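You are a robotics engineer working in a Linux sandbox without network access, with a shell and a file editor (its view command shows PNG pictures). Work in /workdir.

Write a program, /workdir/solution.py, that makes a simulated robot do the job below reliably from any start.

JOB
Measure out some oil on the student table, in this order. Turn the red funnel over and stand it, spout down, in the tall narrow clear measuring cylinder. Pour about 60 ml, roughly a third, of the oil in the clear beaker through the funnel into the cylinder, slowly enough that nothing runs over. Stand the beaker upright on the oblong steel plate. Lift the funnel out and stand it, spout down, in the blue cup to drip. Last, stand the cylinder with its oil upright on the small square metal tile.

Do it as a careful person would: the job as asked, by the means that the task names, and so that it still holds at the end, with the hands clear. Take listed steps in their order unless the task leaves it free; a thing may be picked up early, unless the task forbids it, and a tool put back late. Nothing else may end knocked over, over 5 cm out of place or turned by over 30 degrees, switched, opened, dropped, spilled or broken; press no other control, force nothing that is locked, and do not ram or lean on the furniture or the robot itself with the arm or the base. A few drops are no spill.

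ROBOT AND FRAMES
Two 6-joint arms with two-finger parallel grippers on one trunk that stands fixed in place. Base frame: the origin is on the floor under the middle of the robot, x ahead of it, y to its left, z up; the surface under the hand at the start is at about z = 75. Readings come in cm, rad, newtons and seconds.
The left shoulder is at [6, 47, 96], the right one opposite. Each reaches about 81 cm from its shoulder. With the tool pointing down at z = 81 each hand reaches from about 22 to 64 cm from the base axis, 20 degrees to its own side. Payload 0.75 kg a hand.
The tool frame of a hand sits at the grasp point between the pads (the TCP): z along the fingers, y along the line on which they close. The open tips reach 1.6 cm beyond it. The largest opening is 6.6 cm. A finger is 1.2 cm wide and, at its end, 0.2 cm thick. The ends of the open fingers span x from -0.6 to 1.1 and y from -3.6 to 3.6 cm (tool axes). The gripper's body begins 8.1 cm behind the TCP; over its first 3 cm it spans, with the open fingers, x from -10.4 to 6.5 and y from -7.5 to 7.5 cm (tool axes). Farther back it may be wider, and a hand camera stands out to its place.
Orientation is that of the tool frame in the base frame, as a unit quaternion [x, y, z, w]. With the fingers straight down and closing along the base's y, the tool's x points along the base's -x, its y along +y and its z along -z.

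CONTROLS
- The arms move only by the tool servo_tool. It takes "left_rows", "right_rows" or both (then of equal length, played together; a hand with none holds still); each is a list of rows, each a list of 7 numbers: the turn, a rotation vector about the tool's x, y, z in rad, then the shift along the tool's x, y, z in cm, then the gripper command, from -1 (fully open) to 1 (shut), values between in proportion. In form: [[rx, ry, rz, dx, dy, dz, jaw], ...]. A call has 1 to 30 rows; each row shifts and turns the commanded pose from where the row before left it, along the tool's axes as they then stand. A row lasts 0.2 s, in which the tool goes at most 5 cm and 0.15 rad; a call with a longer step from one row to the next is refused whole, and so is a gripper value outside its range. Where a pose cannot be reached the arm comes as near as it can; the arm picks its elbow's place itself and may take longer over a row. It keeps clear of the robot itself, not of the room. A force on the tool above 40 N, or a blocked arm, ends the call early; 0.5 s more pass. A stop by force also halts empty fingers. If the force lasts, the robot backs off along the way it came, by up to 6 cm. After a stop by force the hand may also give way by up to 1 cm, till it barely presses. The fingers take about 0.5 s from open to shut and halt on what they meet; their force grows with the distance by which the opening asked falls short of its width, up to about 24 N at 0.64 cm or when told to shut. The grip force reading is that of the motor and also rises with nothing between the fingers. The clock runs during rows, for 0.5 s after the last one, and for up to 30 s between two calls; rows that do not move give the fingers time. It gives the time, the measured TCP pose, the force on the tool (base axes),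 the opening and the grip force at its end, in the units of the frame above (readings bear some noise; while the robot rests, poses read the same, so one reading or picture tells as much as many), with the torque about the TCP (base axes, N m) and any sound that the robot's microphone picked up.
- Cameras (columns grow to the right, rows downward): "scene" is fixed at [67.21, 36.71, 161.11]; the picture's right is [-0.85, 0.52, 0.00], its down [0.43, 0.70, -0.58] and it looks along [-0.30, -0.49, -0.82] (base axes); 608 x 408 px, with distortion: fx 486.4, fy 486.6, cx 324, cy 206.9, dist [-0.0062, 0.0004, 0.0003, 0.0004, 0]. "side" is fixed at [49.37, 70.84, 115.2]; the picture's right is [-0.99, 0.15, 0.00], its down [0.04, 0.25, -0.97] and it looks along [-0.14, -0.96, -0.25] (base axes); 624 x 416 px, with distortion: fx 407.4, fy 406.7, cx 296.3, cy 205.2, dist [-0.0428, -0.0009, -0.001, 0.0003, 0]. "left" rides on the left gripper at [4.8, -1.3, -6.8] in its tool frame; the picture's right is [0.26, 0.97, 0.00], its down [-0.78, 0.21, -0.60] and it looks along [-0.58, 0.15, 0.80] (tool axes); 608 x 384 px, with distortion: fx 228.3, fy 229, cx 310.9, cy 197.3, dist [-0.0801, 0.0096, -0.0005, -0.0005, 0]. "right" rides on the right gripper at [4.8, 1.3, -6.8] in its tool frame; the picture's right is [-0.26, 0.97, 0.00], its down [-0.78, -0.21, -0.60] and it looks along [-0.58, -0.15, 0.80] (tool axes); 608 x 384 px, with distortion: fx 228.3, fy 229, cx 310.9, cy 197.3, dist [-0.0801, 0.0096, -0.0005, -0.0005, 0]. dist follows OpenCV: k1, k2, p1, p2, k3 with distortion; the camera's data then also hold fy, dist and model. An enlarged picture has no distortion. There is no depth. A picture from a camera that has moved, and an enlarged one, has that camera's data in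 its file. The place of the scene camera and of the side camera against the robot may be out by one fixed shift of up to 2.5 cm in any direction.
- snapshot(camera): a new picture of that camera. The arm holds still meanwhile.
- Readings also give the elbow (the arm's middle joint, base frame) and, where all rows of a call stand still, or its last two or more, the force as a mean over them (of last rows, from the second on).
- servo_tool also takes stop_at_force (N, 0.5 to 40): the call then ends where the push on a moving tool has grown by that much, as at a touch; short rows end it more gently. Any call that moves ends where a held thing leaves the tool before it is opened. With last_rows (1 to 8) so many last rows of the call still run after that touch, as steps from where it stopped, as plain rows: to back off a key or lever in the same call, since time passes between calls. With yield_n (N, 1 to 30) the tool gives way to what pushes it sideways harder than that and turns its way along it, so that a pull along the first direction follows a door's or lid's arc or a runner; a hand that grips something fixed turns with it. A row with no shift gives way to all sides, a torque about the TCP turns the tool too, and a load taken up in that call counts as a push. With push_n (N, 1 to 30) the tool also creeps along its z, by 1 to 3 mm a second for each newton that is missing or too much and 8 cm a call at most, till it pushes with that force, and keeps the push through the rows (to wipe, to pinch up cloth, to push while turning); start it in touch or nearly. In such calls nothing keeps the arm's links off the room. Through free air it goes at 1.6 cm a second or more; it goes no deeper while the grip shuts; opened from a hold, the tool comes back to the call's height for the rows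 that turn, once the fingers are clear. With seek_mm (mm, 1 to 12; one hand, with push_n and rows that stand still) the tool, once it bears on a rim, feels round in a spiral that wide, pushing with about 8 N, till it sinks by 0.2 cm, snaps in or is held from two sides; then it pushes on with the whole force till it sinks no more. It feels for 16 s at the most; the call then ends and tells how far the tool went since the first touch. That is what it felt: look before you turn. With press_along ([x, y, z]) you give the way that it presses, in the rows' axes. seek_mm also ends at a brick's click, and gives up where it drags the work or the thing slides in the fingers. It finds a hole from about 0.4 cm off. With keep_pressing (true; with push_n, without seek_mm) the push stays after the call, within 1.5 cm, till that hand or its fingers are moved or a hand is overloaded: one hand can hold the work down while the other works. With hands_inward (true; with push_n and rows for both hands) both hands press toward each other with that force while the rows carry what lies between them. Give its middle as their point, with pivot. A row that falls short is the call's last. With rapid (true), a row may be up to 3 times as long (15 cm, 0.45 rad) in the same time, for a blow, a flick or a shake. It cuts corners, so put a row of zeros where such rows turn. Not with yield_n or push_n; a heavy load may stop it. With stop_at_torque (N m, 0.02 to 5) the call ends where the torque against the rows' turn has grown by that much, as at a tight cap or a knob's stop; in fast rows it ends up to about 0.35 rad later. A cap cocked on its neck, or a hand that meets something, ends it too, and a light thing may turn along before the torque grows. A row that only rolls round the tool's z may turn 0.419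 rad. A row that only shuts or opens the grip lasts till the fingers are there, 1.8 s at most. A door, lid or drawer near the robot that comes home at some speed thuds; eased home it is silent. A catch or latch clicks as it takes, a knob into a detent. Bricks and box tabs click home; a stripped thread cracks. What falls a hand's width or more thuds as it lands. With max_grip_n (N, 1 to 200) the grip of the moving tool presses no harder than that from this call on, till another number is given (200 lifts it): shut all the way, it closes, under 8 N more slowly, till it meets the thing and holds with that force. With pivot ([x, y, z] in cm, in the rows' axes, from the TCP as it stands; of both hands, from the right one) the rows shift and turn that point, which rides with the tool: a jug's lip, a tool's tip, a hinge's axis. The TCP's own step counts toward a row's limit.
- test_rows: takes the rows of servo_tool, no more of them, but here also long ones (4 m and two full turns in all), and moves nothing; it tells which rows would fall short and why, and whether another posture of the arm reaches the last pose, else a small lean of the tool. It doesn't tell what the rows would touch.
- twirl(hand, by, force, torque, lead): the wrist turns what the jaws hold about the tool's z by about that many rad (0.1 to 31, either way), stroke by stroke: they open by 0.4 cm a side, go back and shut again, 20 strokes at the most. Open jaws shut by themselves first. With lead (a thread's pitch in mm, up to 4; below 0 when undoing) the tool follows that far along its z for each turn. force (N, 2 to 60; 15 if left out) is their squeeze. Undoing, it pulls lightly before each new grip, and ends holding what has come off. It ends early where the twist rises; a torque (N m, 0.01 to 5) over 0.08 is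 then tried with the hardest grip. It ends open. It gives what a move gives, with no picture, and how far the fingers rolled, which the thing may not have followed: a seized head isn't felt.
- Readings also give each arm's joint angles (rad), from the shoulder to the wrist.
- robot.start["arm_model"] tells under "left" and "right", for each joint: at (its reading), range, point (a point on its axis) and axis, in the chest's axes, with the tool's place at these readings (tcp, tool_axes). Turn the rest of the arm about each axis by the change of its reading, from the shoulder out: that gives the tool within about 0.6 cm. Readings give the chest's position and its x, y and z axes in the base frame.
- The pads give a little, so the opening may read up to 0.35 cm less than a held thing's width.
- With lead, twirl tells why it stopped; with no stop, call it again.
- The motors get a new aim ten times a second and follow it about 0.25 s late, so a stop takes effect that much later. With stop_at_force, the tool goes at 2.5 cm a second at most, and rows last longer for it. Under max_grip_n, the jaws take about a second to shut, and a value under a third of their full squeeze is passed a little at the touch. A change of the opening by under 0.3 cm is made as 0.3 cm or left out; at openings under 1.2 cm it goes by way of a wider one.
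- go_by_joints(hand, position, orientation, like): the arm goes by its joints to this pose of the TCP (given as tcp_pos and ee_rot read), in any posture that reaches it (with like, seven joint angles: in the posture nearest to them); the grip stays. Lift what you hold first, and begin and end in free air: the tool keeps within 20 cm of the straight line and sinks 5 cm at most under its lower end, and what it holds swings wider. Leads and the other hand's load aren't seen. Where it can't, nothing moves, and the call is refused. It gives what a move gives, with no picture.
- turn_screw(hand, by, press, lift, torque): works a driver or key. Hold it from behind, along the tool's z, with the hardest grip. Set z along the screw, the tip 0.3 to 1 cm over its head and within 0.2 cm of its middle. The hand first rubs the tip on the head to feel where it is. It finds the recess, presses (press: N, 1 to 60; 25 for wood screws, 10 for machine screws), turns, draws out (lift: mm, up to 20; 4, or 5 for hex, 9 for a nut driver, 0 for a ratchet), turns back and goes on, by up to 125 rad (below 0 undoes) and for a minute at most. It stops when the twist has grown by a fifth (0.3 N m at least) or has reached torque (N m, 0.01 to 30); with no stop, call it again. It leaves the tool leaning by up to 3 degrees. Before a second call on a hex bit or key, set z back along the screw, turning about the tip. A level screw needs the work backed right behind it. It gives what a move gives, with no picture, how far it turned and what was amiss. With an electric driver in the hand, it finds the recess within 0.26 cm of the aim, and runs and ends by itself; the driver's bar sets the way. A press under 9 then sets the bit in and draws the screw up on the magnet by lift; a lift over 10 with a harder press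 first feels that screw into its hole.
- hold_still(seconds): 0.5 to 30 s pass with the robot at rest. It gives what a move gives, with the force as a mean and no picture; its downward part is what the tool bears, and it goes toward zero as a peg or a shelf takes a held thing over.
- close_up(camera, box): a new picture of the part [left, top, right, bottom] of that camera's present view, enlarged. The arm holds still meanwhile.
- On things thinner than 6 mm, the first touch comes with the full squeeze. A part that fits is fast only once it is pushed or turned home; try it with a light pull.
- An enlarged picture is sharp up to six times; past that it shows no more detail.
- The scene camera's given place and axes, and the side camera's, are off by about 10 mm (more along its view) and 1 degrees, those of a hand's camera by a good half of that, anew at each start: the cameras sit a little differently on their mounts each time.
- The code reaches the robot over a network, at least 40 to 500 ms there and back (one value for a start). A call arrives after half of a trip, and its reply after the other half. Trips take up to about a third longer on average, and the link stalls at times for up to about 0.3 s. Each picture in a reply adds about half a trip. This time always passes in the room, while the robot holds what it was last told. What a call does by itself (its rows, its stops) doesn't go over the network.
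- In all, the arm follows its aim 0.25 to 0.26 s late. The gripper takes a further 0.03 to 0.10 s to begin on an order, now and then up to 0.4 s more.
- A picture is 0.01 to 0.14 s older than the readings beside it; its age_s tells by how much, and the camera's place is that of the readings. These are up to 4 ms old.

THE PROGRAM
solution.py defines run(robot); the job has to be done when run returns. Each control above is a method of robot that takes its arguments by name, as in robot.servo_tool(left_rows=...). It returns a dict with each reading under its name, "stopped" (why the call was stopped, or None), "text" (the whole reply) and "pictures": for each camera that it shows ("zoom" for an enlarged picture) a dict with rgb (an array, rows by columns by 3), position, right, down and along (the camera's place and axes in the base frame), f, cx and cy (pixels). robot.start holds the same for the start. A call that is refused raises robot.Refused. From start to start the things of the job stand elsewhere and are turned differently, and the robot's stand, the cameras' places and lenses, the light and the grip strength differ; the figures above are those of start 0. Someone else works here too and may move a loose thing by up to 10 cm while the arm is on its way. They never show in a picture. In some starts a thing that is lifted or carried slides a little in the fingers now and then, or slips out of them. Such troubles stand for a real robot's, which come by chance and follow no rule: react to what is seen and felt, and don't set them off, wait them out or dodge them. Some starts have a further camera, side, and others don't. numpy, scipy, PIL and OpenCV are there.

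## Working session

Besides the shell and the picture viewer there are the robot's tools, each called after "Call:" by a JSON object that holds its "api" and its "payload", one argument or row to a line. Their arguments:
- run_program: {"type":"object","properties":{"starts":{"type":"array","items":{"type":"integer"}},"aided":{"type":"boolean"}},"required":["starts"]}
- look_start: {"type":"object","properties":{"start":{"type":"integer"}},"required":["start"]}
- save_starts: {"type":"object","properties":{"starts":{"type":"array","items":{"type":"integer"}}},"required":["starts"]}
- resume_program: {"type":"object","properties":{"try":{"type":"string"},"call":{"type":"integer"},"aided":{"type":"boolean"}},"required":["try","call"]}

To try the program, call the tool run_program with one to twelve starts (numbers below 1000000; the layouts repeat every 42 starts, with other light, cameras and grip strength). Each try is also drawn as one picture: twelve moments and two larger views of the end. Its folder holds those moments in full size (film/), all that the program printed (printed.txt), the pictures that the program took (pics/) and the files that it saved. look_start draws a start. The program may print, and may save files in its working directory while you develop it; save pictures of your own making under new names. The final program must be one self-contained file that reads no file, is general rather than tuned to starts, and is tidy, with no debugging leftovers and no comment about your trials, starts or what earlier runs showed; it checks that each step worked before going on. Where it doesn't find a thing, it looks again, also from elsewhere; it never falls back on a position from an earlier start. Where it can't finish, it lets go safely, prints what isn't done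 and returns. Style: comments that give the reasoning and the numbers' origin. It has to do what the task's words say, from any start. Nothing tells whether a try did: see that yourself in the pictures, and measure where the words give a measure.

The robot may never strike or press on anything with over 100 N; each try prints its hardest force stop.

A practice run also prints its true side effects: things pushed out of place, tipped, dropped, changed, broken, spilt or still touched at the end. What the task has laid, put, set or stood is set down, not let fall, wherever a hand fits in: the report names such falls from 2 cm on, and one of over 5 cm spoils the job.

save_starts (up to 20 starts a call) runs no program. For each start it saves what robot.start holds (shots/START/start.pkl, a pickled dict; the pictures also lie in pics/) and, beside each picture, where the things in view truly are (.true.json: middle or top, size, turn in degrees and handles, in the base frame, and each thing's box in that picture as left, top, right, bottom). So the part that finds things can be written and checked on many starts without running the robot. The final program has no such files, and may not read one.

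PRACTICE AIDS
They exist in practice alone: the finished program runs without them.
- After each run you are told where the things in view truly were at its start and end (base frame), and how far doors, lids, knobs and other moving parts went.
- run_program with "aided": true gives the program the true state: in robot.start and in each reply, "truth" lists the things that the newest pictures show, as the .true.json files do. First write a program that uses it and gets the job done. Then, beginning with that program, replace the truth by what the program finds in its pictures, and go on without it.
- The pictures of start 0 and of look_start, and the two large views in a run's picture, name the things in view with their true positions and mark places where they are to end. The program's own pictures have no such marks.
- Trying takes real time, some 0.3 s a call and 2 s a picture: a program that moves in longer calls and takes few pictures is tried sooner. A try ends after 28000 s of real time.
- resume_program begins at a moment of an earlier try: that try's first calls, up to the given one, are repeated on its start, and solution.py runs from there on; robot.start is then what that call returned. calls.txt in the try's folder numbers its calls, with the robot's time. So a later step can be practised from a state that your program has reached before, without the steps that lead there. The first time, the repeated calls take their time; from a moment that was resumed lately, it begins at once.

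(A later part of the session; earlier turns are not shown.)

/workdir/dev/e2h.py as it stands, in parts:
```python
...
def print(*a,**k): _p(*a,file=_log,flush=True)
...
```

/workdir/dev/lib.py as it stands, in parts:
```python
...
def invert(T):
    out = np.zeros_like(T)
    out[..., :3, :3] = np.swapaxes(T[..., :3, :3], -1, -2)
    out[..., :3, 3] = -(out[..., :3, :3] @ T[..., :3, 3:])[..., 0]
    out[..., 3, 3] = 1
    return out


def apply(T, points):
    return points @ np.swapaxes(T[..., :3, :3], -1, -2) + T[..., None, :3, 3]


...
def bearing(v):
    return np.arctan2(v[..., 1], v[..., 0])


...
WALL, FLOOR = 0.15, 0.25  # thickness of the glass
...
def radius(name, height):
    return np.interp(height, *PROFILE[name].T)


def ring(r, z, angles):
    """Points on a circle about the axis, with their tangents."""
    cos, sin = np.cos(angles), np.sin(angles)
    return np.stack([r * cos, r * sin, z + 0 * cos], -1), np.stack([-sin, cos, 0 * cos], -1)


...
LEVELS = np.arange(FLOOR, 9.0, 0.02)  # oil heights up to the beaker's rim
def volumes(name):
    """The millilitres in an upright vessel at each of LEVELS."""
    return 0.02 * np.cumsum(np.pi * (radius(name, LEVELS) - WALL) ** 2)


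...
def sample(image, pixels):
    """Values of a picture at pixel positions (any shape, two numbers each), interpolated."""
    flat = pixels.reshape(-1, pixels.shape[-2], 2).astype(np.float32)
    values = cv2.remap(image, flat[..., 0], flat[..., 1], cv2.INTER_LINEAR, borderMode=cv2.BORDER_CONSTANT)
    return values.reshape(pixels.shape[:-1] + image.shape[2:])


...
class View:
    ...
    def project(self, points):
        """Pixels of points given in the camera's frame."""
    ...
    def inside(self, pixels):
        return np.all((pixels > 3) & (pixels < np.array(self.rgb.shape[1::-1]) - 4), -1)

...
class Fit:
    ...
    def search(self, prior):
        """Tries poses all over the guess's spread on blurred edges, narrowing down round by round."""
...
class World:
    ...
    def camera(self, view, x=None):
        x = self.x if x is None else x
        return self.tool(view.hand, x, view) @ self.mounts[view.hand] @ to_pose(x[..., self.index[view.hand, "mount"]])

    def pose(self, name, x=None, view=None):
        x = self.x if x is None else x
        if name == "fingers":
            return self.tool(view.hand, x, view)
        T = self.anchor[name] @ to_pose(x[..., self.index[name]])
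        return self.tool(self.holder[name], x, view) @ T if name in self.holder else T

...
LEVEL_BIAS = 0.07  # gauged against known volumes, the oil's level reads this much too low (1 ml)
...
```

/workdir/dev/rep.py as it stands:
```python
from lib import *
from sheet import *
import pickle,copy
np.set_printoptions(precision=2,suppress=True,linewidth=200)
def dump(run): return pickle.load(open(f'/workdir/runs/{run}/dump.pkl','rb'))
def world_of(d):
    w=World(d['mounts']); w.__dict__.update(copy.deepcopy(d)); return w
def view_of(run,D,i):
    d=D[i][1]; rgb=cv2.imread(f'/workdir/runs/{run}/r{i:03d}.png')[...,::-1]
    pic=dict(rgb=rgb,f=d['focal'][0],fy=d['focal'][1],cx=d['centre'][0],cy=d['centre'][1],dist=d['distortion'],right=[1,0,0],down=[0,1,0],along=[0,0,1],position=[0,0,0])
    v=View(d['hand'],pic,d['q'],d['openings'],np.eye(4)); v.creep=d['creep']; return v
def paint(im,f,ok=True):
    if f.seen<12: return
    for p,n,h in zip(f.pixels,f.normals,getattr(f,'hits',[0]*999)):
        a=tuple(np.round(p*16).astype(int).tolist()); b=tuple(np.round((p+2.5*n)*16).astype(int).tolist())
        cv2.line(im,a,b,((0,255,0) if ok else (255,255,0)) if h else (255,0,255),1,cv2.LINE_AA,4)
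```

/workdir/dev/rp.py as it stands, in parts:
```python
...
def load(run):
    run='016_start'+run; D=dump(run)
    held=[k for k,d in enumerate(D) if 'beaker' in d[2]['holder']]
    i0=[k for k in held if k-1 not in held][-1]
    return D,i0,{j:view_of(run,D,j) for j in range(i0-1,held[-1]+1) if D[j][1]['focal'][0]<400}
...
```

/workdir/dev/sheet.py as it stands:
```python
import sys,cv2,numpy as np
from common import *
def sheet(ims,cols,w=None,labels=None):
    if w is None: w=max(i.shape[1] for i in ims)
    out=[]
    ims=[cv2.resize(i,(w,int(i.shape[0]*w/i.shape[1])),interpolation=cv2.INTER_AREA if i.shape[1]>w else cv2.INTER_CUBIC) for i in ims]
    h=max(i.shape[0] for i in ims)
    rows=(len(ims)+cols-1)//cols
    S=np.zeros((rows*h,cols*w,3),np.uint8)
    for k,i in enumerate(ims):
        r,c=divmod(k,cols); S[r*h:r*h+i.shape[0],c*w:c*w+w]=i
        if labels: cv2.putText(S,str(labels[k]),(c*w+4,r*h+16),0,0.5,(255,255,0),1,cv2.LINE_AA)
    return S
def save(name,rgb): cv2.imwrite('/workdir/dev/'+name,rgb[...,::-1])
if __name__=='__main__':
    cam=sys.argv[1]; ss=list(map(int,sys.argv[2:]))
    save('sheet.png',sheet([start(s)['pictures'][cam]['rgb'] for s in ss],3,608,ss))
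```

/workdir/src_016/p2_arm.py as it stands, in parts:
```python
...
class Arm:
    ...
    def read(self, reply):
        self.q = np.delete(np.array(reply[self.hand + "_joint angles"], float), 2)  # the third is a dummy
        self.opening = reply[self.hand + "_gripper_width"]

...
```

```bash
cd /workdir; for k in 605; do echo == $k; awk '/INJECT slip beaker/{p=1} p' runs/038_start$k/log.txt | cut -c1-200 | head -110; done
```

```text
== 605
   INJECT slip beaker 3.1 -0.08 False
   injected, opening 6.41
   err  fun [ 0.6   0.14 -0.14] cyl [ 0.53  0.13 -0.  ] bea [-1.87  0.07 -0.84] tilt 6/8 z78.7 pla [ 0.74  0.16 -0.01] cup [0.73 0.04 0.02] til [ 0.63 -0.01  0.05]
[103] TROUBLE the beaker has slid in the fingers ['next_step', 'pour', 'go_near', 'follow', 'follow', 'follow', 'chk', 'feel']
[103 t209] recover
[104 t210] look_around
   locate beaker LOST
  [107] go r [ 1.02  0.22  1.12  0.06  1.1  -0.09] tcp [ 34.   0. 116.] miss 0.24
  [109] go r [ 1.02  0.21  1.12  0.05  1.09 -0.09] tcp [ 34.   0. 116.] miss 0.44
  [111] go r [ 1.02  0.21  1.12  0.05  1.09 -0.09] tcp [ 34.   0. 116.] miss 0.45
  [113] go r [ 1.02  0.21  1.11  0.05  1.09 -0.09] tcp [ 34.   0. 116.] miss 0.55
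   locate beaker [50.96 32.93 79.59]
   err  fun [ 0.6   0.16 -0.07] cyl [ 0.57 -0.   -0.  ] bea [0.41 0.23 0.25] tilt 9/7 z78.8 pla [ 0.74  0.14 -0.01] cup [0.7  0.06 0.02] til [0.6  0.01 0.05]
   v43 l  bea 32/40
   v44 r  fun 40/48 bea 44/47
   err  bea [0.57 0.34 0.13] tilt 8/7 z78.8
[116 t218] pour
[116 t218] put_away
[116 t218] set_down beaker
  [117] go r [ 0.46  0.13  1.86  1.16  0.74 -1.61] tcp [ 44. -14. 101.] miss 0.08
   v45 l  bea 33/41
   v46 r  fun 58/60 pla 52/52 til 12/12 cyl 35/37 bea 29/33
   err  bea [ 0.58  0.35 -0.01] tilt 8/7 z78.8
  [121] go l [ 0.45  0.45  2.13  0.5  -0.52 -0.26] tcp [54. 28. 85.] miss 0.32
   v47 l  bea 39/40
   v48 r  fun 58/60 pla 52/52 til 12/12 cyl 33/37 bea 42/49
   err  bea [0.53 0.34 0.1 ] tilt 0/1 z79.1
   v49 l  bea 38/41
   v50 r  fun 56/61 pla 52/52 til 12/12 cyl 34/37 bea 48/51
   err  bea [0.6  0.33 0.04] tilt 0/1 z76.3
[130 t239] let_go beaker
   v51 r  fun 59/61 pla 52/52 til! 0/11 cyl 33/36 bea 52/57
   v52 l  bea 39/51
   v53 r  fun 59/61 pla 52/52 til! 0/11 cyl 30/36 bea 61/66
[138 t253] pour
[138 t253] pick beaker
  [139] go r [ 0.57  0.2   1.52  0.56  0.97 -1.  ] tcp [ 44. -12. 104.] miss 0.12
   v54 l  pla! 5/13 bea 49/60
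   v55 r  cup 14/14 fun 51/53 pla 52/52 til 40/40 cyl 51/53 bea 57/58
  [144] go l [ 0.82  0.73  1.72 -1.16  1.06  2.31] tcp [49. 24. 80.] miss 0.37
   v56 l  pla 22/28 bea 46/60
   v57 l  pla 20/24 bea 49/60
   gauge 5.64
   v59 l  pla! 8/14 bea 45/55
  [153] shut left 6.26 miss 0.25
   v60 l  pla 26/26 bea 35/47
   v61 r  cup 14/14 fun 50/53 pla 52/52 til 40/40 cyl 50/52 bea 24/24
   err  bea [ 0.52  0.15 -0.12] tilt 1/0 z79.0
  [157] go r [ 0.19  0.55  1.1   0.79  1.56 -1.74] tcp [ 53. -23. 101.] miss 0.13
  [162] go l [ 0.91  0.37  1.45 -0.94  1.37  1.72] tcp [ 47.  19. 103.] miss 0.40
   v62 l  bea 32/46
   v63 r  cup 39/39 fun 66/70 pla 52/52 til 39/40 cyl 52/54 bea! 22/45
   err  bea [0.38 0.02 0.08] tilt 0/1 z100.0
  [167] go l [ 1.16  0.43  1.4  -0.95  1.22  1.6 ] tcp [ 40.   5. 102.] miss 0.51
   v64 l  fun! 19/20 bea 27/47
   v65 r  cup 39/39 fun 63/70 pla 52/52 til 39/40 cyl 52/54 bea 33/53
   err  bea [ 0.47  0.14 -0.08] tilt 0/1 z99.0
[169 t300] dose left
   [181 t324] v68 tilt 36.8/38 holds 174 fill 5.64 level 0.25 ml 1.3
   [185 t336] v69 tilt 47.6/48 holds 143 fill 5.64 level 0.25 ml 1.3
   [188 t346] v70 tilt 55.3/56 holds 114 fill 5.64 level 2.01 ml 28.0
   [190 t350] v71 tilt 55.3/56 holds 114 fill 5.64 level 2.43 ml 34.5
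   [192 t355] v72 tilt 55.3/56 holds 114 fill 5.64 level 2.37 ml 33.6
   [195 t363] v73 tilt 60.5/61 holds 90 fill 5.64 level 3.83 ml 56.3
   [197 t368] v74 tilt 60.5/61 holds 90 fill 5.64 level 3.91 ml 57.5
   [204 t387] v75 tilt 0.4/1 holds 242 fill 5.64 level 2.55 ml 36.3
   gauge 4.09
[205 t387] put_away
[205 t387] set_down beaker
  [206] go r [-0.05  0.37  1.68  0.94  1.53 -2.2 ] tcp [ 45. -33.  96.] miss 0.15
  [209] go l [ 1.27  0.51  1.43 -1.04  0.95  1.6 ] tcp [35. -3. 98.] miss 0.30
   v67 r  cyl 41/43
   v77 l  fun 37/38 pla 40/41 cyl! 8/22 bea 26/43
   v78 r  cup 52/52 fun 59/66 pla 51/52 til 38/40 cyl 59/69 bea 40/52
   err  bea [ 0.4   0.21 -0.07] tilt 2/0 z94.7
  [215] go l [ 1.15  0.64  1.77 -1.84  0.47  2.25] tcp [36. -2. 83.] miss 0.25
   v79 l  pla 17/17 cyl 15/21 bea 30/43
   v80 r  cup 52/52 fun 59/66 pla 51/52 cyl 56/69 bea 36/51
   err  bea [ 0.47  0.27 -0.11] tilt 0/1 z79.7
   v81 l  pla! 2/19 cyl 15/19 bea 30/43
   v82 r  cup 52/52 fun 59/66 pla 51/52 cyl 59/69 bea 38/51
   err  bea [ 0.48  0.32 -0.11] tilt 0/1 z76.5
[225 t415] let_go beaker
   v83 r  cup 52/52 fun 58/64 pla 51/52 cyl 60/69 bea 37/60
   v84 l  pla! 5/24 cyl 21/24 bea 35/51
   v85 r  cup 52/52 fun 58/64 pla 51/52 cyl 58/69 bea 57/62
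[233 t430] pour
[233 t430] pick beaker
  [234] go r [ 0.07  0.26  1.65  0.69  1.42 -1.99] tcp [ 45. -32.  98.] miss 0.24
   v86 l  pla 29/33 cyl 33/43 bea 41/60
   v87 r  cup 52/52 fun 67/70 pla 14/14 cyl 60/69 bea 54/62
  [238] go l [ 1.24  0.61  1.99 -2.04  0.62  2.57] tcp [31.  1. 80.] miss 0.18
   v88 l  pla* 29/32 cyl 36/43 bea 43/60
   v89 l  pla! 9/28 cyl 23/30 bea 41/56
   gauge 3.91
   v91 l  pla! 5/25 cyl 20/22 bea 42/51
  [249] shut left 6.23 miss 0.24
   v92 l  pla 19/20 cyl 14/22 bea 34/43
   v93 r  cup 52/52 fun 67/70 pla 16/16 cyl 60/69 bea 40/51
   err  bea [ 0.5   0.22 -0.1 ] tilt 0/0 z79.1
  [253] go r [ 0.34  0.15  1.5   0.62  1.31 -1.39] tcp [ 44. -22. 106.] miss 0.10
  [256] go l [ 1.24  0.38  1.72 -1.48  0.53  1.79] tcp [33. -5. 98.] miss 0.26
   v94 l  cup 14/14 fun! 14/15 bea 29/43
   v95 r  cup 46/46 fun 70/72 pla 52/52 til 40/40 cyl 51/68
   err  bea [ 0.51  0.2  -0.08] tilt 8/8 z94.4
  [262] go l [ 1.    0.1   1.88 -0.95  0.5   1.25] tcp [ 40.   8. 102.] miss 0.35
   v96 l  cup 15/16 fun! 19/20 pla 19/19 bea 31/43
   v97 r  cup 45/45 fun 65/66 pla 52/52 til 40/40 cyl 58/68 bea 40/51
   err  bea [0.47 0.15 0.02] tilt 1/1 z99.0
[264 t468] dose left
```

```bash
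cd /workdir; cat dev/sh.py; cd runs/038_start605; python3 - <<'E'
import cv2,numpy as np
ims=[cv2.imread(f'r{k:03d}.png') for k in (67,70,71,72,73,74,75)]
ims+= [cv2.imread(f'v{k:03d}.jpg') for k in (74,75)]
print([i.shape for i in ims])
h=420; ims=[cv2.resize(i,(int(i.shape[1]*h/i.shape[0]),h)) for i in ims]
cv2.imwrite('/workdir/dev/s1.png',np.vstack([np.hstack(ims[:5]),np.hstack(ims[5:]+[0*ims[0]])]))
E
awk '/t468\] dose/{p=1} p' log.txt | head -20
```

```text
import sys,glob
from sheet import *
run=sys.argv[1]; cols=int(sys.argv[2]); ks=sys.argv[3:]
ims=[]
for k in ks:
    f=f'/workdir/runs/{run}/v{int(k):03d}.jpg' if k.isdigit() else glob.glob(f'/workdir/runs/{run}/{k}*g')[0]
    ims.append(cv2.imread(f)[...,::-1])
save('s1.png',sheet(ims,cols,608 if cols>1 else None,ks))
[(384, 608, 3), (384, 608, 3), (384, 608, 3), (384, 608, 3), (384, 608, 3), (384, 608, 3), (384, 608, 3), (384, 608, 3), (384, 608, 3)]
[264 t468] dose left
   [277 t494] v100 tilt 32.8/33 holds 183 fill 3.91 level 2.55 ml 36.3
   [280 t503] v101 tilt 41.5/42 holds 162 fill 3.91 level 2.55 ml 36.3
   [283 t512] v102 tilt 48.4/49 holds 141 fill 3.91 level 2.55 ml 36.3
   [286 t520] v103 tilt 54.1/54 holds 119 fill 3.91 level 2.55 ml 36.3
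   [289 t528] v104 tilt 58.7/59 holds 98 fill 3.91 level 2.55 ml 36.3
   [292 t535] v105 tilt 63.1/63 holds 78 fill 3.91 level 2.55 ml 36.3
   [295 t544] v106 tilt 68.1/68 holds 56 fill 3.91 level 5.85 ml 88.4
   [305 t569] v107 tilt 0.6/0 holds 242 fill 3.91 level 5.85 ml 88.4
   gauge 2.27
[306 t569] set_down beaker plate
  [307] go r [ 0.27  0.45  1.39  1.04  0.98 -1.55] tcp [ 56. -18. 101.] miss 0.19
  [312] go l [ 0.58  0.46  1.49 -0.99  0.62  1.35] tcp [61. 21. 98.] miss 0.31
   v99 r  cyl 36/61
   v109 l  bea 26/41
   v110 r  fun 65/65 pla 52/52 cyl 32/37 bea 32/45
   err  bea [ 0.56  0.21 -0.04] tilt 0/0 z94.7
  [318] go l [ 0.53  0.84  1.3  -1.27  0.64  1.77] tcp [66. 24. 84.] miss 0.57
   v111 l  pla! 12/12 bea 23/37
   v112 r  fun 66/66 pla 52/52 cyl 32/37 bea 33/37
```

View /workdir/dev/s1.png

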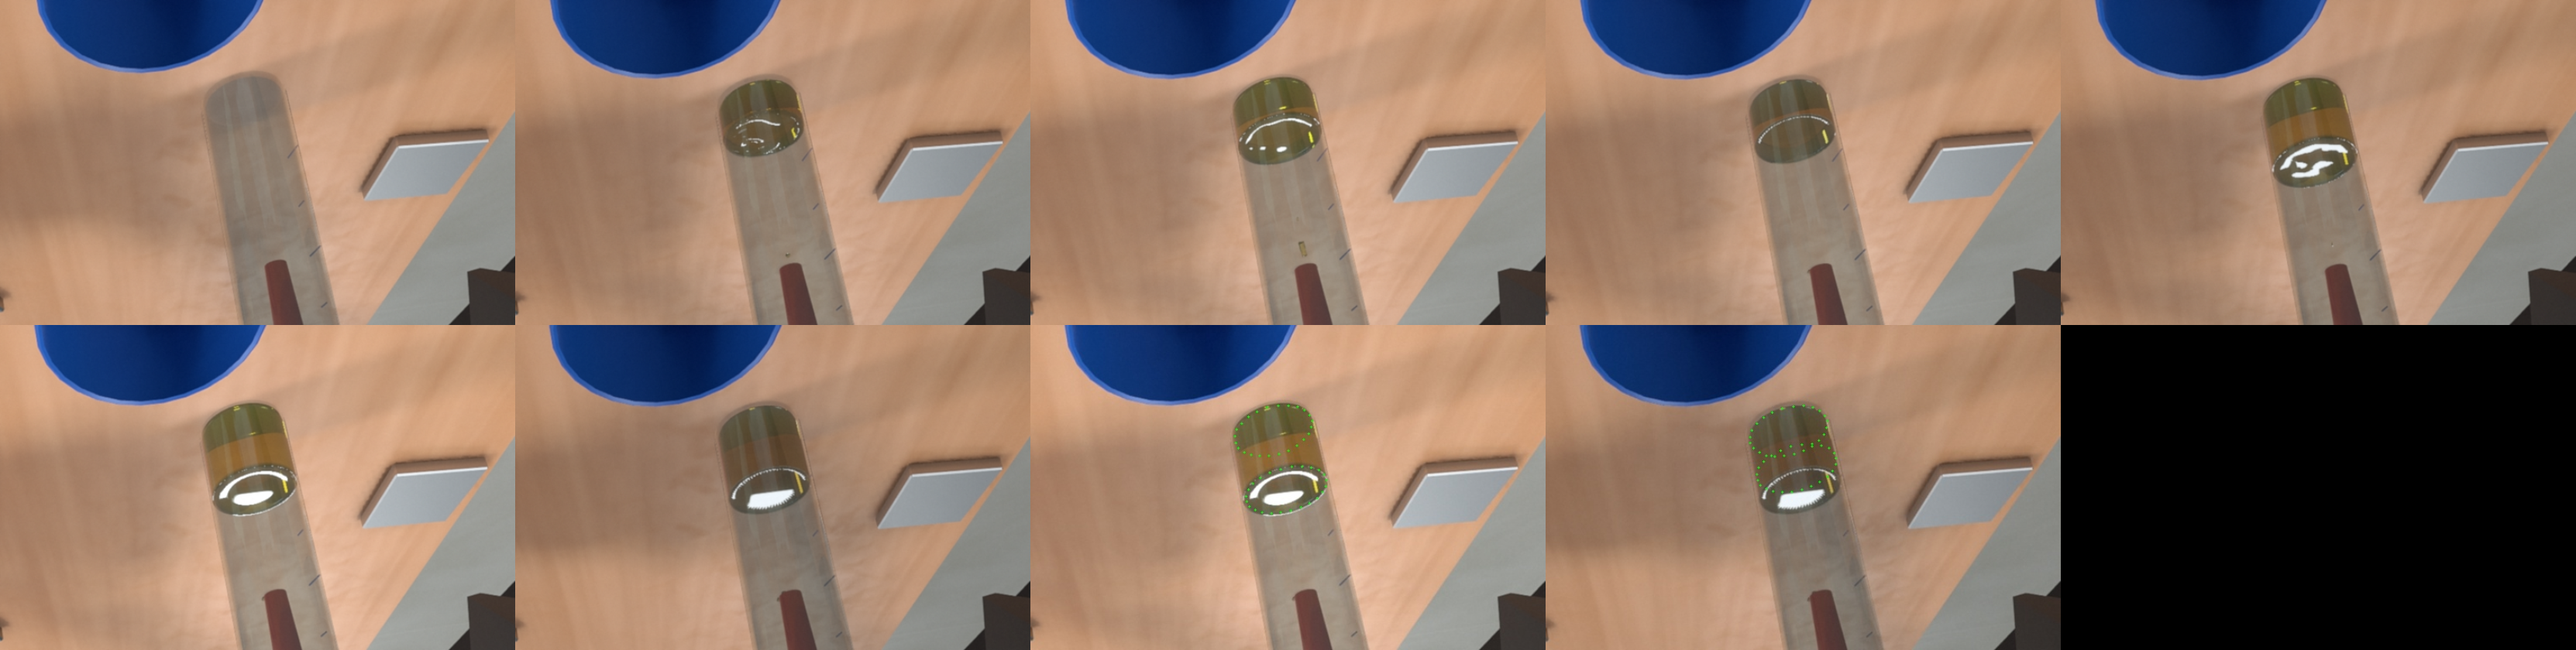

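```bash
cd /workdir; ls dev; ls runs/*/dump.pkl | wc -l; ls runs/*/dump.pkl | sed 's/runs.//; s/_.*//' | uniq -c | tr '\n' ' '; df -h /workdir | tail -1; grep -l oil_level dev/*.py | grep -v "lib\|sol_"
```

```text
b1.py
b2.py
bias.py
build.sh
cases.pkl
common.py
crop.py
dbg.py
e1.py
e2.py
e2h.py
e3.py
e4.py
ed.py
f1.py
f2.py
f3.py
fall.py
fing0.py
fing1.py
fr.py
g1.py
g2.py
g3.py
g4.py
h_006_start1.png
h_006_start19.png
h_006_start4.png
herr.pkl
herr.py
herr2.py
inj.py
inj2.py
kin.py
l1.py
lg.sh
lib.py
lv.pkl
lv.py
lv2.py
lv3.py
lv4.py
lv5.py
m1.txt
m2.py
m3.py
mm.sh
mock.py
mot0.py
o1.txt
o2.txt
o3.txt
pourtest.py
probe1.py
probe2.py
probe3.py
prof.pkl
rep.py
rp.py
rp2.py
rp3.py
rp4.py
rp5.py
s1.png
s2.png
sh.py
shape.py
sheet.png
sheet.py
show.py
sol_026.py
sol_031.py
sol_034_dbg.py
survey0.py
t1.py
t2.py
t3.py
t4.py
t5.py
tab.py
tab.txt
tab2.py
vis0.py
z1.py
z2.py
z3.py
z4.py
61
      7 015       8 016      10 023      10 024      10 025       4 031       6 034       6 038 /dev/vda        252G  7.6G   74G  10% /
dev/dbg.py
dev/e4.py
dev/inj.py
dev/l1.py
dev/mock.py
dev/z3.py
```

```bash
cd /workdir/dev; cat z3.py; echo ----; cat z4.py; echo ----; cat rp.py | head -40
```

```text
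from rep import *
def oil_level2(views, poses, known):
    eye = invert(poses[1])[:3, 3]
    heights, angles = np.arange(FLOOR, 14.0, 0.05)[:, None], bearing(eye) + np.linspace(-1.1, 1.1, 31)
    front = ring(radius("cylinder", heights) - WALL, heights, angles)[0]
    rays = front - eye
    back = heights - 2 * rays[..., 2] * np.sum(front[..., :2] * rays[..., :2], -1) / np.sum(rays[..., :2] ** 2, -1)
    pix=[v.project(apply(T, front)) for v,T in zip(views,poses)]
    cols=[sample(np.log(cv2.GaussianBlur(v.rgb + 20, (0, 0), 2)),p)-np.median(np.log(v.rgb[::4,::4]+20),(0,1)) for v,p in zip(views,pix)]
    change=np.minimum(length(cols[1]-cols[0]),0.35)-0.1
    seen = views[0].inside(pix[0]) & views[1].inside(pix[1]) & ((back > known) | (known <= FLOOR))
    def score(level):
        parts = seen & (heights < level), seen & (heights >= level) & (back < level)
        return sum(max(change[part].sum(), 0) ** 2 / (part.sum() + 30) for part in parts)
    level = max(LEVELS[LEVELS >= known], key=score, default=known)
    return level,score(level),change
ims=[]
for run,k,n in (('016_start264',37,9),('016_start256',37,9),('016_start275',37,8),('016_start281',37,10),('016_start272',38,9),('016_start261',72,10)):
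    D=dump(run); w=world_of(D[k+1][2]); b=view_of(run,D,k); o=''
    for j in range(k+1,k+n+1):
        v=view_of(run,D,j); P=[invert(w.camera(x))@w.pose('cylinder') for x in (b,v)]
        l,s,ch=oil_level2((b,v),P,FLOOR); t=D[j][3]['beaker']['tilt']
        o+=f' | {t}:{beaker_holds(np.radians(t)):.0f} {l:.2f}({s:.0f})'
    print(run,o)
    im=v.rgb.astype(np.uint8)
    for z in (FLOOR,l):
        for p in v.project(apply(P[1],ring(radius('cylinder',z)-WALL,z,np.arange(24)*np.pi/12)[0])): cv2.circle(im,tuple(p.round().astype(int).tolist()),1,(0,255,0),-1)
    ims.append(im[:300,180:420])
save('s1.png',sheet(ims,6,330))
----
from rep import *
import sys
ims=[]
for a in sys.argv[1:]:
    run,i,name=a.split(':'); run=run.replace('_','_start'); i=int(i)
    D=dump(run); v=view_of(run,D,i); w=world_of(D[i+1][2]); T=invert(w.camera(v))@w.pose(name,view=v); k=3
    im=cv2.resize(v.rgb.astype(np.uint8),None,fx=k,fy=k,interpolation=cv2.INTER_CUBIC)
    p,d,t,s=outline(name,invert(T)[:3,3],w.fill[name]); px=v.project(apply(T,p[s]))
    for x,tt in zip(px,t[s]): cv2.circle(im,tuple(((x+.5)*k-.5).round().astype(int).tolist()),2,(0,255,0) if TINTS[tt]=='oil' else (0,0,255),-1)
    px=px.clip(0,[607,383]); c=(px.min(0)+px.max(0))/2; h=min(190,(px.max(0)-px.min(0)).max()/2+12); c=c.clip(h,np.array([608,384])-h)
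    ims.append(im[int(k*(c[1]-h)):int(k*(c[1]+h)),int(k*(c[0]-h)):int(k*(c[0]+h))]); print(a,w.fill[name],invert(T)[:3,3])
save('s1.png',sheet(ims,3,640,sys.argv[1:]))
----
# replay of the filter over dumped views, from the beaker pick on
from rep import *
import sys,lib
def centre_of(w,n):
    T=w.pose(n); h=SLAB[n][2]/2 if n in SLAB else PROFILE[n][-1,0]/2
    return (T@[0,0,h,1.])[:3],np.degrees(np.arccos(min(1,abs(T[2,2]))))
CASES={}
def load(run):
    run='016_start'+run; D=dump(run)
    held=[k for k,d in enumerate(D) if 'beaker' in d[2]['holder']]
    i0=[k for k in held if k-1 not in held][-1]
    return D,i0,{j:view_of(run,D,j) for j in range(i0-1,held[-1]+1) if D[j][1]['focal'][0]<400}
def replay(run,verbose=True):
    if run not in CASES: CASES[run]=load(run)
    D,i0,V=CASES[run]
    w=world_of(D[i0-1][2]); w.gauge_beaker([V[i0-1]],0.6); fill=w.fill['beaker']
    W=Workplace.__new__(Workplace); W.world=w=world_of(D[i0][2]); w.fill['beaker']=fill; o=f'{run} fill {fill:.2f}'; pend=0; E=[]
    for j,v in V.items():
        if j<i0: continue
        for h in HANDS: w.arm_at(h,v.q[h])
        if D[j][2]['fill']['cylinder']!=w.fill['cylinder']:
            w.fill['cylinder']=D[j][2]['fill']['cylinder']+.25; D[j][2]['fill']['cylinder']=w.fill['cylinder']
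            for k in V:
                if k>j: D[k][2]['fill']['cylinder']=w.fill['cylinder']
            w.fill['beaker']=np.interp(np.interp(fill,LEVELS,volumes('beaker'))-{'264':84,'256':68,'275':66,'281':61,'272':84,'261':77,'268':45}[run],volumes('beaker'),LEVELS); pend=1
        if v.hand==w.holder['beaker'] and pend: o+=' fill %.2f'%w.fill['beaker']; w.gauge_beaker([v],0.6); pend=0; o+='>%.2f'%w.fill['beaker']
        for name in sorted(PLAINEST_FIRST,key=w.holder.__contains__):
            f=W.sight(v,name)
            if name=='beaker': fb=f
        t=D[j][3]['beaker']; c,tl=centre_of(w,'beaker')
        off=centre_of(w,'plate')[0]-D[j][3]['plate']['centre']; e=c-t["centre"]-off*[1,1,0]
        o+=f' | {v.hand[0]} {fb.quality:.2f} {length(e[:2]):.1f} {e[2]:.1f} {tl:.0f}/{t["tilt"]}'; E.append([fb.quality,length(e[:2]),abs(e[2]),abs(tl-t['tilt'])])
    if verbose: print(o)
    return E
RUNS='264 268 281 256 275 272 261'.split()
if __name__=='__main__':
    E=np.vstack([replay(r) for r in RUNS]); print(E.mean(0),E.max(0))
```

```bash
cd /workdir/dev; cat rep.py; cat > z5.py <<'E'
# corpus of level readings
from rep import *
import glob,re,pickle,os
C=[]
for f in sorted(glob.glob('/workdir/runs/0[2-9]*/dump.pkl')):
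    run=f.split('/')[-2]; log=open(os.path.dirname(f)+'/log.txt').read().split('\n'); D=None; dose=None
    for l in log:
        if '] dose' in l: dose=None
        m=re.search(r'v(\d+) tilt (\S+)/(\S+) holds (\S+) fill (\S+) level (\S+)',l)
        if not m: continue
        if D is None: D=dump(run)
        j=int(m.group(1))
        if dose is None:
            dose=dict(run=run,reads=[],b=j-1); C.append(dose); b=view_of(run,D,j-1); dose['known']=max(D[j][2]['fill']['cylinder'],FLOOR)
        w=world_of(D[j][2]); v=view_of(run,D,j)
        eye=(invert(w.pose('cylinder'))@w.camera(v))[:3,3]
        heights,angles=np.arange(FLOOR,14.0,0.05)[:,None],bearing(eye)+np.linspace(-1.1,1.1,31)
        front=ring(radius('cylinder',heights)-WALL,heights,angles)[0]; rays=front-eye
        back=heights-2*rays[...,2]*np.sum(front[...,:2]*rays[...,:2],-1)/np.sum(rays[...,:2]**2,-1)
        seen=np.ones(back.shape,bool); cols=[]
        for p in (b,v):
            px=p.project(apply(invert(w.camera(p))@w.pose('cylinder'),front)); logs=np.log(cv2.GaussianBlur(p.rgb+20,(0,0),2))
            cols.append((sample(logs,px)-np.median(logs[::4,::4],(0,1))).astype(np.float32)); seen&=p.inside(px)
        dose['reads'].append(dict(j=j,tilt=float(m.group(2)),fill=float(m.group(5)),level=float(m.group(6)),back=back.astype(np.float32),seen=seen,cols=cols))
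pickle.dump(C,open('levels.pkl','wb')); print(len(C),sum(len(d['reads']) for d in C))
E
timeout 550 python3 z5.py
```

```text
from lib import *
from sheet import *
import pickle,copy
np.set_printoptions(precision=2,suppress=True,linewidth=200)
def dump(run): return pickle.load(open(f'/workdir/runs/{run}/dump.pkl','rb'))
def world_of(d):
    w=World(d['mounts']); w.__dict__.update(copy.deepcopy(d)); return w
def view_of(run,D,i):
    d=D[i][1]; rgb=cv2.imread(f'/workdir/runs/{run}/r{i:03d}.png')[...,::-1]
    pic=dict(rgb=rgb,f=d['focal'][0],fy=d['focal'][1],cx=d['centre'][0],cy=d['centre'][1],dist=d['distortion'],right=[1,0,0],down=[0,1,0],along=[0,0,1],position=[0,0,0])
    v=View(d['hand'],pic,d['q'],d['openings'],np.eye(4)); v.creep=d['creep']; return v
def paint(im,f,ok=True):
    if f.seen<12: return
    for p,n,h in zip(f.pixels,f.normals,getattr(f,'hits',[0]*999)):
        a=tuple(np.round(p*16).astype(int).tolist()); b=tuple(np.round((p+2.5*n)*16).astype(int).tolist())
        cv2.line(im,a,b,((0,255,0) if ok else (255,255,0)) if h else (255,0,255),1,cv2.LINE_AA,4)
48 355
```

```bash
cd /workdir/dev; cat > z6.py <<'E'
from lib import *
import pickle,sys
C=pickle.load(open('levels.pkl','rb'))
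heights=np.arange(FLOOR,14.0,0.05)[:,None]
def old(r,known):
    seen=r['seen']&((r['back']>known)|(known<=FLOOR)); back=r['back']
    change=np.clip(r['cols'][1]-r['cols'][0],-0.7,0.1)
    def score(level):
        parts = seen & (heights < level), seen & (heights >= level) & (back < level)
        return sum(np.sum(change[part].sum(0) ** 2) / (part.sum() + 30) - 0.2 ** 2 * part.sum() for part in parts)
    return score
def glare(th,val):
  def f(r,known):
    seen=r['seen']&((r['back']>known)|(known<=FLOOR)); back=r['back']
    d=r['cols'][1]-r['cols'][0]
    g=d.min(-1)>th
    change=np.clip(d,-0.7,0.1)
    if val is None: seen=seen&~g
    else: change[g]=val
    def score(level):
        parts = seen & (heights < level), seen & (heights >= level) & (back < level)
        return sum(np.sum(change[part].sum(0) ** 2) / (part.sum() + 30) - 0.2 ** 2 * part.sum() for part in parts)
    return score
  return f
def closing(k):
  def f(r,known):
    seen=r['seen']&((r['back']>known)|(known<=FLOOR)); back=r['back']
    d=r['cols'][1]-r['cols'][0]
    g=cv2.dilate((d.min(-1)>0.2).astype(np.uint8),np.ones((k,3)))>0
    change=np.clip(d,-0.7,0.1); seen=seen&~g
    def score(level):
        parts = seen & (heights < level), seen & (heights >= level) & (back < level)
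        return sum(np.sum(change[part].sum(0) ** 2) / (part.sum() + 30) - 0.2 ** 2 * part.sum() for part in parts)
    return score
  return f
def read(f,r,known):
    sc=f(r,known); L=LEVELS[LEVELS>=known]; s=np.array([sc(l) for l in L[::2]]); k=s.argmax()
    l=L[::2][k] if s[k]>20 else known
    far=np.abs(L[::2]-l)>0.7
    return np.interp(l+LEVEL_BIAS,LEVELS,volumes('cylinder')),(s[k]-s[far].max())/max(s[k],1),s[k]
V=dict(old=old,ex=glare(0.1,None),dark=glare(0.2,-0.5),cl=closing(5))
if __name__=='__main__':
  for d in C:
    R={n:np.array([read(f,r,d['known']) for r in d['reads']]) for n,f in V.items()}
    A=np.array([R[n][:,0] for n in V]); spread=np.ptp(A,axis=0).max()
    print(d['run'],'last',A[:,-1].round(0),'margin',[round(R[n][R[n][:,0]>20,1].min(),2) if (R[n][:,0]>20).any() else None for n in V])
    if spread>4:
        for n in V: print('      ',n,R[n][:,0].round(0))
E
timeout 570 python3 z6.py
```

```text
023_start252 last [56. 56. 56. 56.] margin [np.float64(0.03), np.float64(0.03), np.float64(0.03), np.float64(0.03)]
023_start268 last [60. 60. 60. 60.] margin [np.float64(0.1), np.float64(0.1), np.float64(0.1), np.float64(0.1)]
023_start303 last [60. 60. 60. 60.] margin [np.float64(0.11), np.float64(0.11), np.float64(0.11), np.float64(0.11)]
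023_start306 last [60. 60. 60. 60.] margin [np.float64(0.1), np.float64(0.1), np.float64(0.1), np.float64(0.1)]
023_start317 last [59. 59. 59. 59.] margin [np.float64(0.11), np.float64(0.11), np.float64(0.11), np.float64(0.11)]
023_start333 last [65. 65. 65. 65.] margin [np.float64(0.08), np.float64(0.08), np.float64(0.08), np.float64(0.08)]
       old [ 1.  1.  1. 47. 46. 65. 65.]
       ex [ 1.  9. 11. 47. 45. 65. 65.]
       dark [ 1.  5.  6. 47. 46. 65. 65.]
       cl [ 1.  9. 11. 47. 46. 65. 65.]
023_start340 last [59. 59. 59. 59.] margin [np.float64(0.1), np.float64(0.1), np.float64(0.1), np.float64(0.1)]
023_start347 last [62. 62. 62. 62.] margin [np.float64(0.08), np.float64(0.08), np.float64(0.08), np.float64(0.08)]
023_start359 last [60. 60. 60. 60.] margin [np.float64(0.08), np.float64(0.08), np.float64(0.08), np.float64(0.08)]
023_start371 last [65. 65. 65. 65.] margin [np.float64(0.12), np.float64(0.12), np.float64(0.12), np.float64(0.12)]
024_start400 last [61. 61. 61. 61.] margin [np.float64(0.1), np.float64(0.1), np.float64(0.1), np.float64(0.1)]
024_start401 last [53. 53. 53. 53.] margin [np.float64(0.04), np.float64(0.04), np.float64(0.04), np.float64(0.04)]
024_start402 last [62. 62. 62. 62.] margin [np.float64(0.09), np.float64(0.09), np.float64(0.09), np.float64(0.09)]
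024_start403 last [64. 64. 64. 64.] margin [np.float64(0.08), np.float64(0.08), np.float64(0.08), np.float64(0.08)]
024_start404 last [58. 58. 58. 58.] margin [np.float64(0.09), np.float64(0.09), np.float64(0.09), np.float64(0.09)]
024_start406 last [61. 61. 61. 61.] margin [np.float64(0.06), np.float64(0.06), np.float64(0.06), np.float64(0.06)]
024_start407 last [61. 61. 61. 61.] margin [np.float64(0.05), np.float64(0.05), np.float64(0.05), np.float64(0.05)]
024_start408 last [1. 1. 1. 1.] margin [None, None, None, None]
024_start408 last [59. 59. 59. 59.] margin [np.float64(0.09), np.float64(0.09), np.float64(0.09), np.float64(0.09)]
024_start409 last [64. 64. 64. 64.] margin [np.float64(0.06), np.float64(0.06), np.float64(0.06), np.float64(0.06)]
025_start410 last [67. 67. 67. 67.] margin [np.float64(0.12), np.float64(0.12), np.float64(0.12), np.float64(0.12)]
025_start411 last [64. 64. 64. 64.] margin [np.float64(0.11), np.float64(0.11), np.float64(0.11), np.float64(0.11)]
025_start412 last [35. 35. 35. 35.] margin [np.float64(0.11), np.float64(0.11), np.float64(0.11), np.float64(0.11)]
025_start412 last [61. 61. 61. 61.] margin [np.float64(0.37), np.float64(0.37), np.float64(0.37), np.float64(0.37)]
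025_start413 last [62. 62. 62. 62.] margin [np.float64(0.11), np.float64(0.11), np.float64(0.11), np.float64(0.11)]
025_start414 last [27. 27. 27. 27.] margin [np.float64(0.13), np.float64(0.13), np.float64(0.13), np.float64(0.13)]
025_start414 last [61. 61. 61. 61.] margin [np.float64(0.29), np.float64(0.29), np.float64(0.29), np.float64(0.29)]
025_start415 last [35. 35. 35. 35.] margin [np.float64(0.12), np.float64(0.12), np.float64(0.12), np.float64(0.12)]
025_start415 last [64. 64. 64. 64.] margin [np.float64(0.25), np.float64(0.25), np.float64(0.25), np.float64(0.25)]
025_start416 last [66. 66. 66. 66.] margin [np.float64(0.08), np.float64(0.08), np.float64(0.08), np.float64(0.08)]
025_start417 last [62. 62. 62. 62.] margin [np.float64(0.09), np.float64(0.09), np.float64(0.09), np.float64(0.09)]
025_start418 last [60. 60. 60. 60.] margin [np.float64(0.1), np.float64(0.1), np.float64(0.1), np.float64(0.1)]
025_start419 last [61. 61. 61. 61.] margin [np.float64(0.05), np.float64(0.05), np.float64(0.05), np.float64(0.05)]
031_start268 last [62. 62. 62. 62.] margin [np.float64(0.08), np.float64(0.08), np.float64(0.08), np.float64(0.08)]
031_start371 last [57. 57. 57. 57.] margin [np.float64(0.1), np.float64(0.1), np.float64(0.1), np.float64(0.1)]
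031_start502 last [63. 63. 63. 63.] margin [np.float64(0.1), np.float64(0.1), np.float64(0.1), np.float64(0.1)]
031_start504 last [62. 62. 62. 62.] margin [np.float64(0.08), np.float64(0.08), np.float64(0.08), np.float64(0.08)]
034_start268 last [60. 60. 60. 60.] margin [np.float64(0.08), np.float64(0.08), np.float64(0.08), np.float64(0.08)]
034_start418 last [58. 58. 58. 58.] margin [np.float64(0.11), np.float64(0.1), np.float64(0.1), np.float64(0.1)]
034_start520 last [62. 62. 62. 62.] margin [np.float64(0.08), np.float64(0.08), np.float64(0.08), np.float64(0.08)]
034_start521 last [58. 58. 58. 58.] margin [np.float64(0.08), np.float64(0.08), np.float64(0.08), np.float64(0.08)]
034_start522 last [58. 58. 58. 58.] margin [np.float64(0.11), np.float64(0.11), np.float64(0.11), np.float64(0.11)]
034_start523 last [57. 57. 57. 57.] margin [np.float64(0.11), np.float64(0.11), np.float64(0.11), np.float64(0.11)]
038_start600 last [59. 59. 59. 59.] margin [np.float64(0.1), np.float64(0.09), np.float64(0.09), np.float64(0.09)]
038_start601 last [58. 58. 58. 58.] margin [np.float64(0.06), np.float64(0.06), np.float64(0.06), np.float64(0.06)]
038_start603 last [63. 63. 63. 63.] margin [np.float64(0.1), np.float64(0.1), np.float64(0.1), np.float64(0.1)]
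038_start605 last [36. 57. 57. 57.] margin [np.float64(0.04), np.float64(0.06), np.float64(0.1), np.float64(0.07)]
       old [ 1.  1. 28. 34. 34. 56. 58. 36.]
       ex [ 1.  1. 28. 34. 34. 56. 57. 57.]
       dark [ 1.  1. 28. 34. 34. 55. 57. 57.]
       cl [ 1.  1. 28. 34. 34. 55. 57. 57.]
038_start605 last [88. 88. 88. 88.] margin [np.float64(0.26), np.float64(0.26), np.float64(0.26), np.float64(0.26)]
```

```bash
cd /workdir/dev; grep "holds" ../runs/023_start333/log.txt; grep "holds" ../runs/023_start252/log.txt;  grep "holds" ../runs/024_start401/log.txt; python3 - <<'E'
import cv2,numpy as np,pickle
C=pickle.load(open('levels.pkl','rb'))
rows=[]
for run in ('023_start333','023_start252','024_start401'):
    d=[c for c in C if c['run']==run][0]
    ks=[d['b']]+[r['j'] for r in d['reads']]; ks=ks[:1]+ks[-6:]
    rows.append(np.hstack([cv2.imread(f'../runs/{run}/r{k:03d}.png')[:,170:440] for k in ks]))
cv2.imwrite('s1.png',np.vstack(rows))
E
```

```text
   [106 t225] v39 tilt 36.8/41 holds 174 fill 5.74 level 0.25 ml 0.3
   [109 t236] v40 tilt 47.3/52 holds 144 fill 5.74 level 0.81 ml 7.2
   [111 t241] v41 tilt 47.3/52 holds 144 fill 5.74 level 0.93 ml 9.0
   [114 t250] v42 tilt 55.1/59 holds 115 fill 5.74 level 3.25 ml 44.6
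   [116 t255] v43 tilt 55.1/59 holds 115 fill 5.74 level 3.15 ml 43.0
   [119 t262] v44 tilt 58.5/63 holds 99 fill 5.74 level 4.49 ml 64.0
   [124 t280] v45 tilt 0.4/5 holds 242 fill 5.74 level 4.43 ml 63.0
   [139 t318] v52 tilt 36.7/41 holds 174 fill 5.89 level 0.25 ml 0.3
   [143 t333] v53 tilt 47.6/52 holds 144 fill 5.89 level 0.89 ml 8.4
   [145 t338] v54 tilt 47.6/52 holds 144 fill 5.89 level 1.11 ml 11.7
   [147 t343] v55 tilt 47.6/52 holds 144 fill 5.89 level 1.09 ml 11.4
   [150 t355] v56 tilt 55.3/60 holds 114 fill 5.89 level 3.37 ml 46.4
   [152 t360] v57 tilt 55.3/60 holds 114 fill 5.89 level 3.37 ml 46.4
   [155 t368] v58 tilt 57.7/62 holds 103 fill 5.89 level 3.93 ml 55.2
   [157 t374] v59 tilt 57.7/62 holds 103 fill 5.89 level 3.87 ml 54.2
   [160 t381] v60 tilt 59.0/63 holds 97 fill 5.89 level 4.45 ml 63.4
   [165 t401] v61 tilt 0.2/6 holds 243 fill 5.89 level 4.07 ml 57.4
   [148 t324] v61 tilt 37.1/37 holds 173 fill 5.76 level 0.25 ml 0.3
   [151 t335] v62 tilt 47.5/47 holds 144 fill 5.76 level 0.25 ml 0.3
   [154 t344] v63 tilt 55.2/55 holds 114 fill 5.76 level 1.83 ml 22.7
   [156 t350] v64 tilt 55.2/55 holds 114 fill 5.76 level 1.91 ml 23.9
   [159 t359] v65 tilt 61.9/62 holds 83 fill 5.76 level 3.81 ml 53.3
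   [161 t364] v66 tilt 61.9/62 holds 83 fill 5.76 level 5.05 ml 72.9
   [166 t382] v67 tilt 0.3/1 holds 242 fill 5.76 level 3.67 ml 51.1
```

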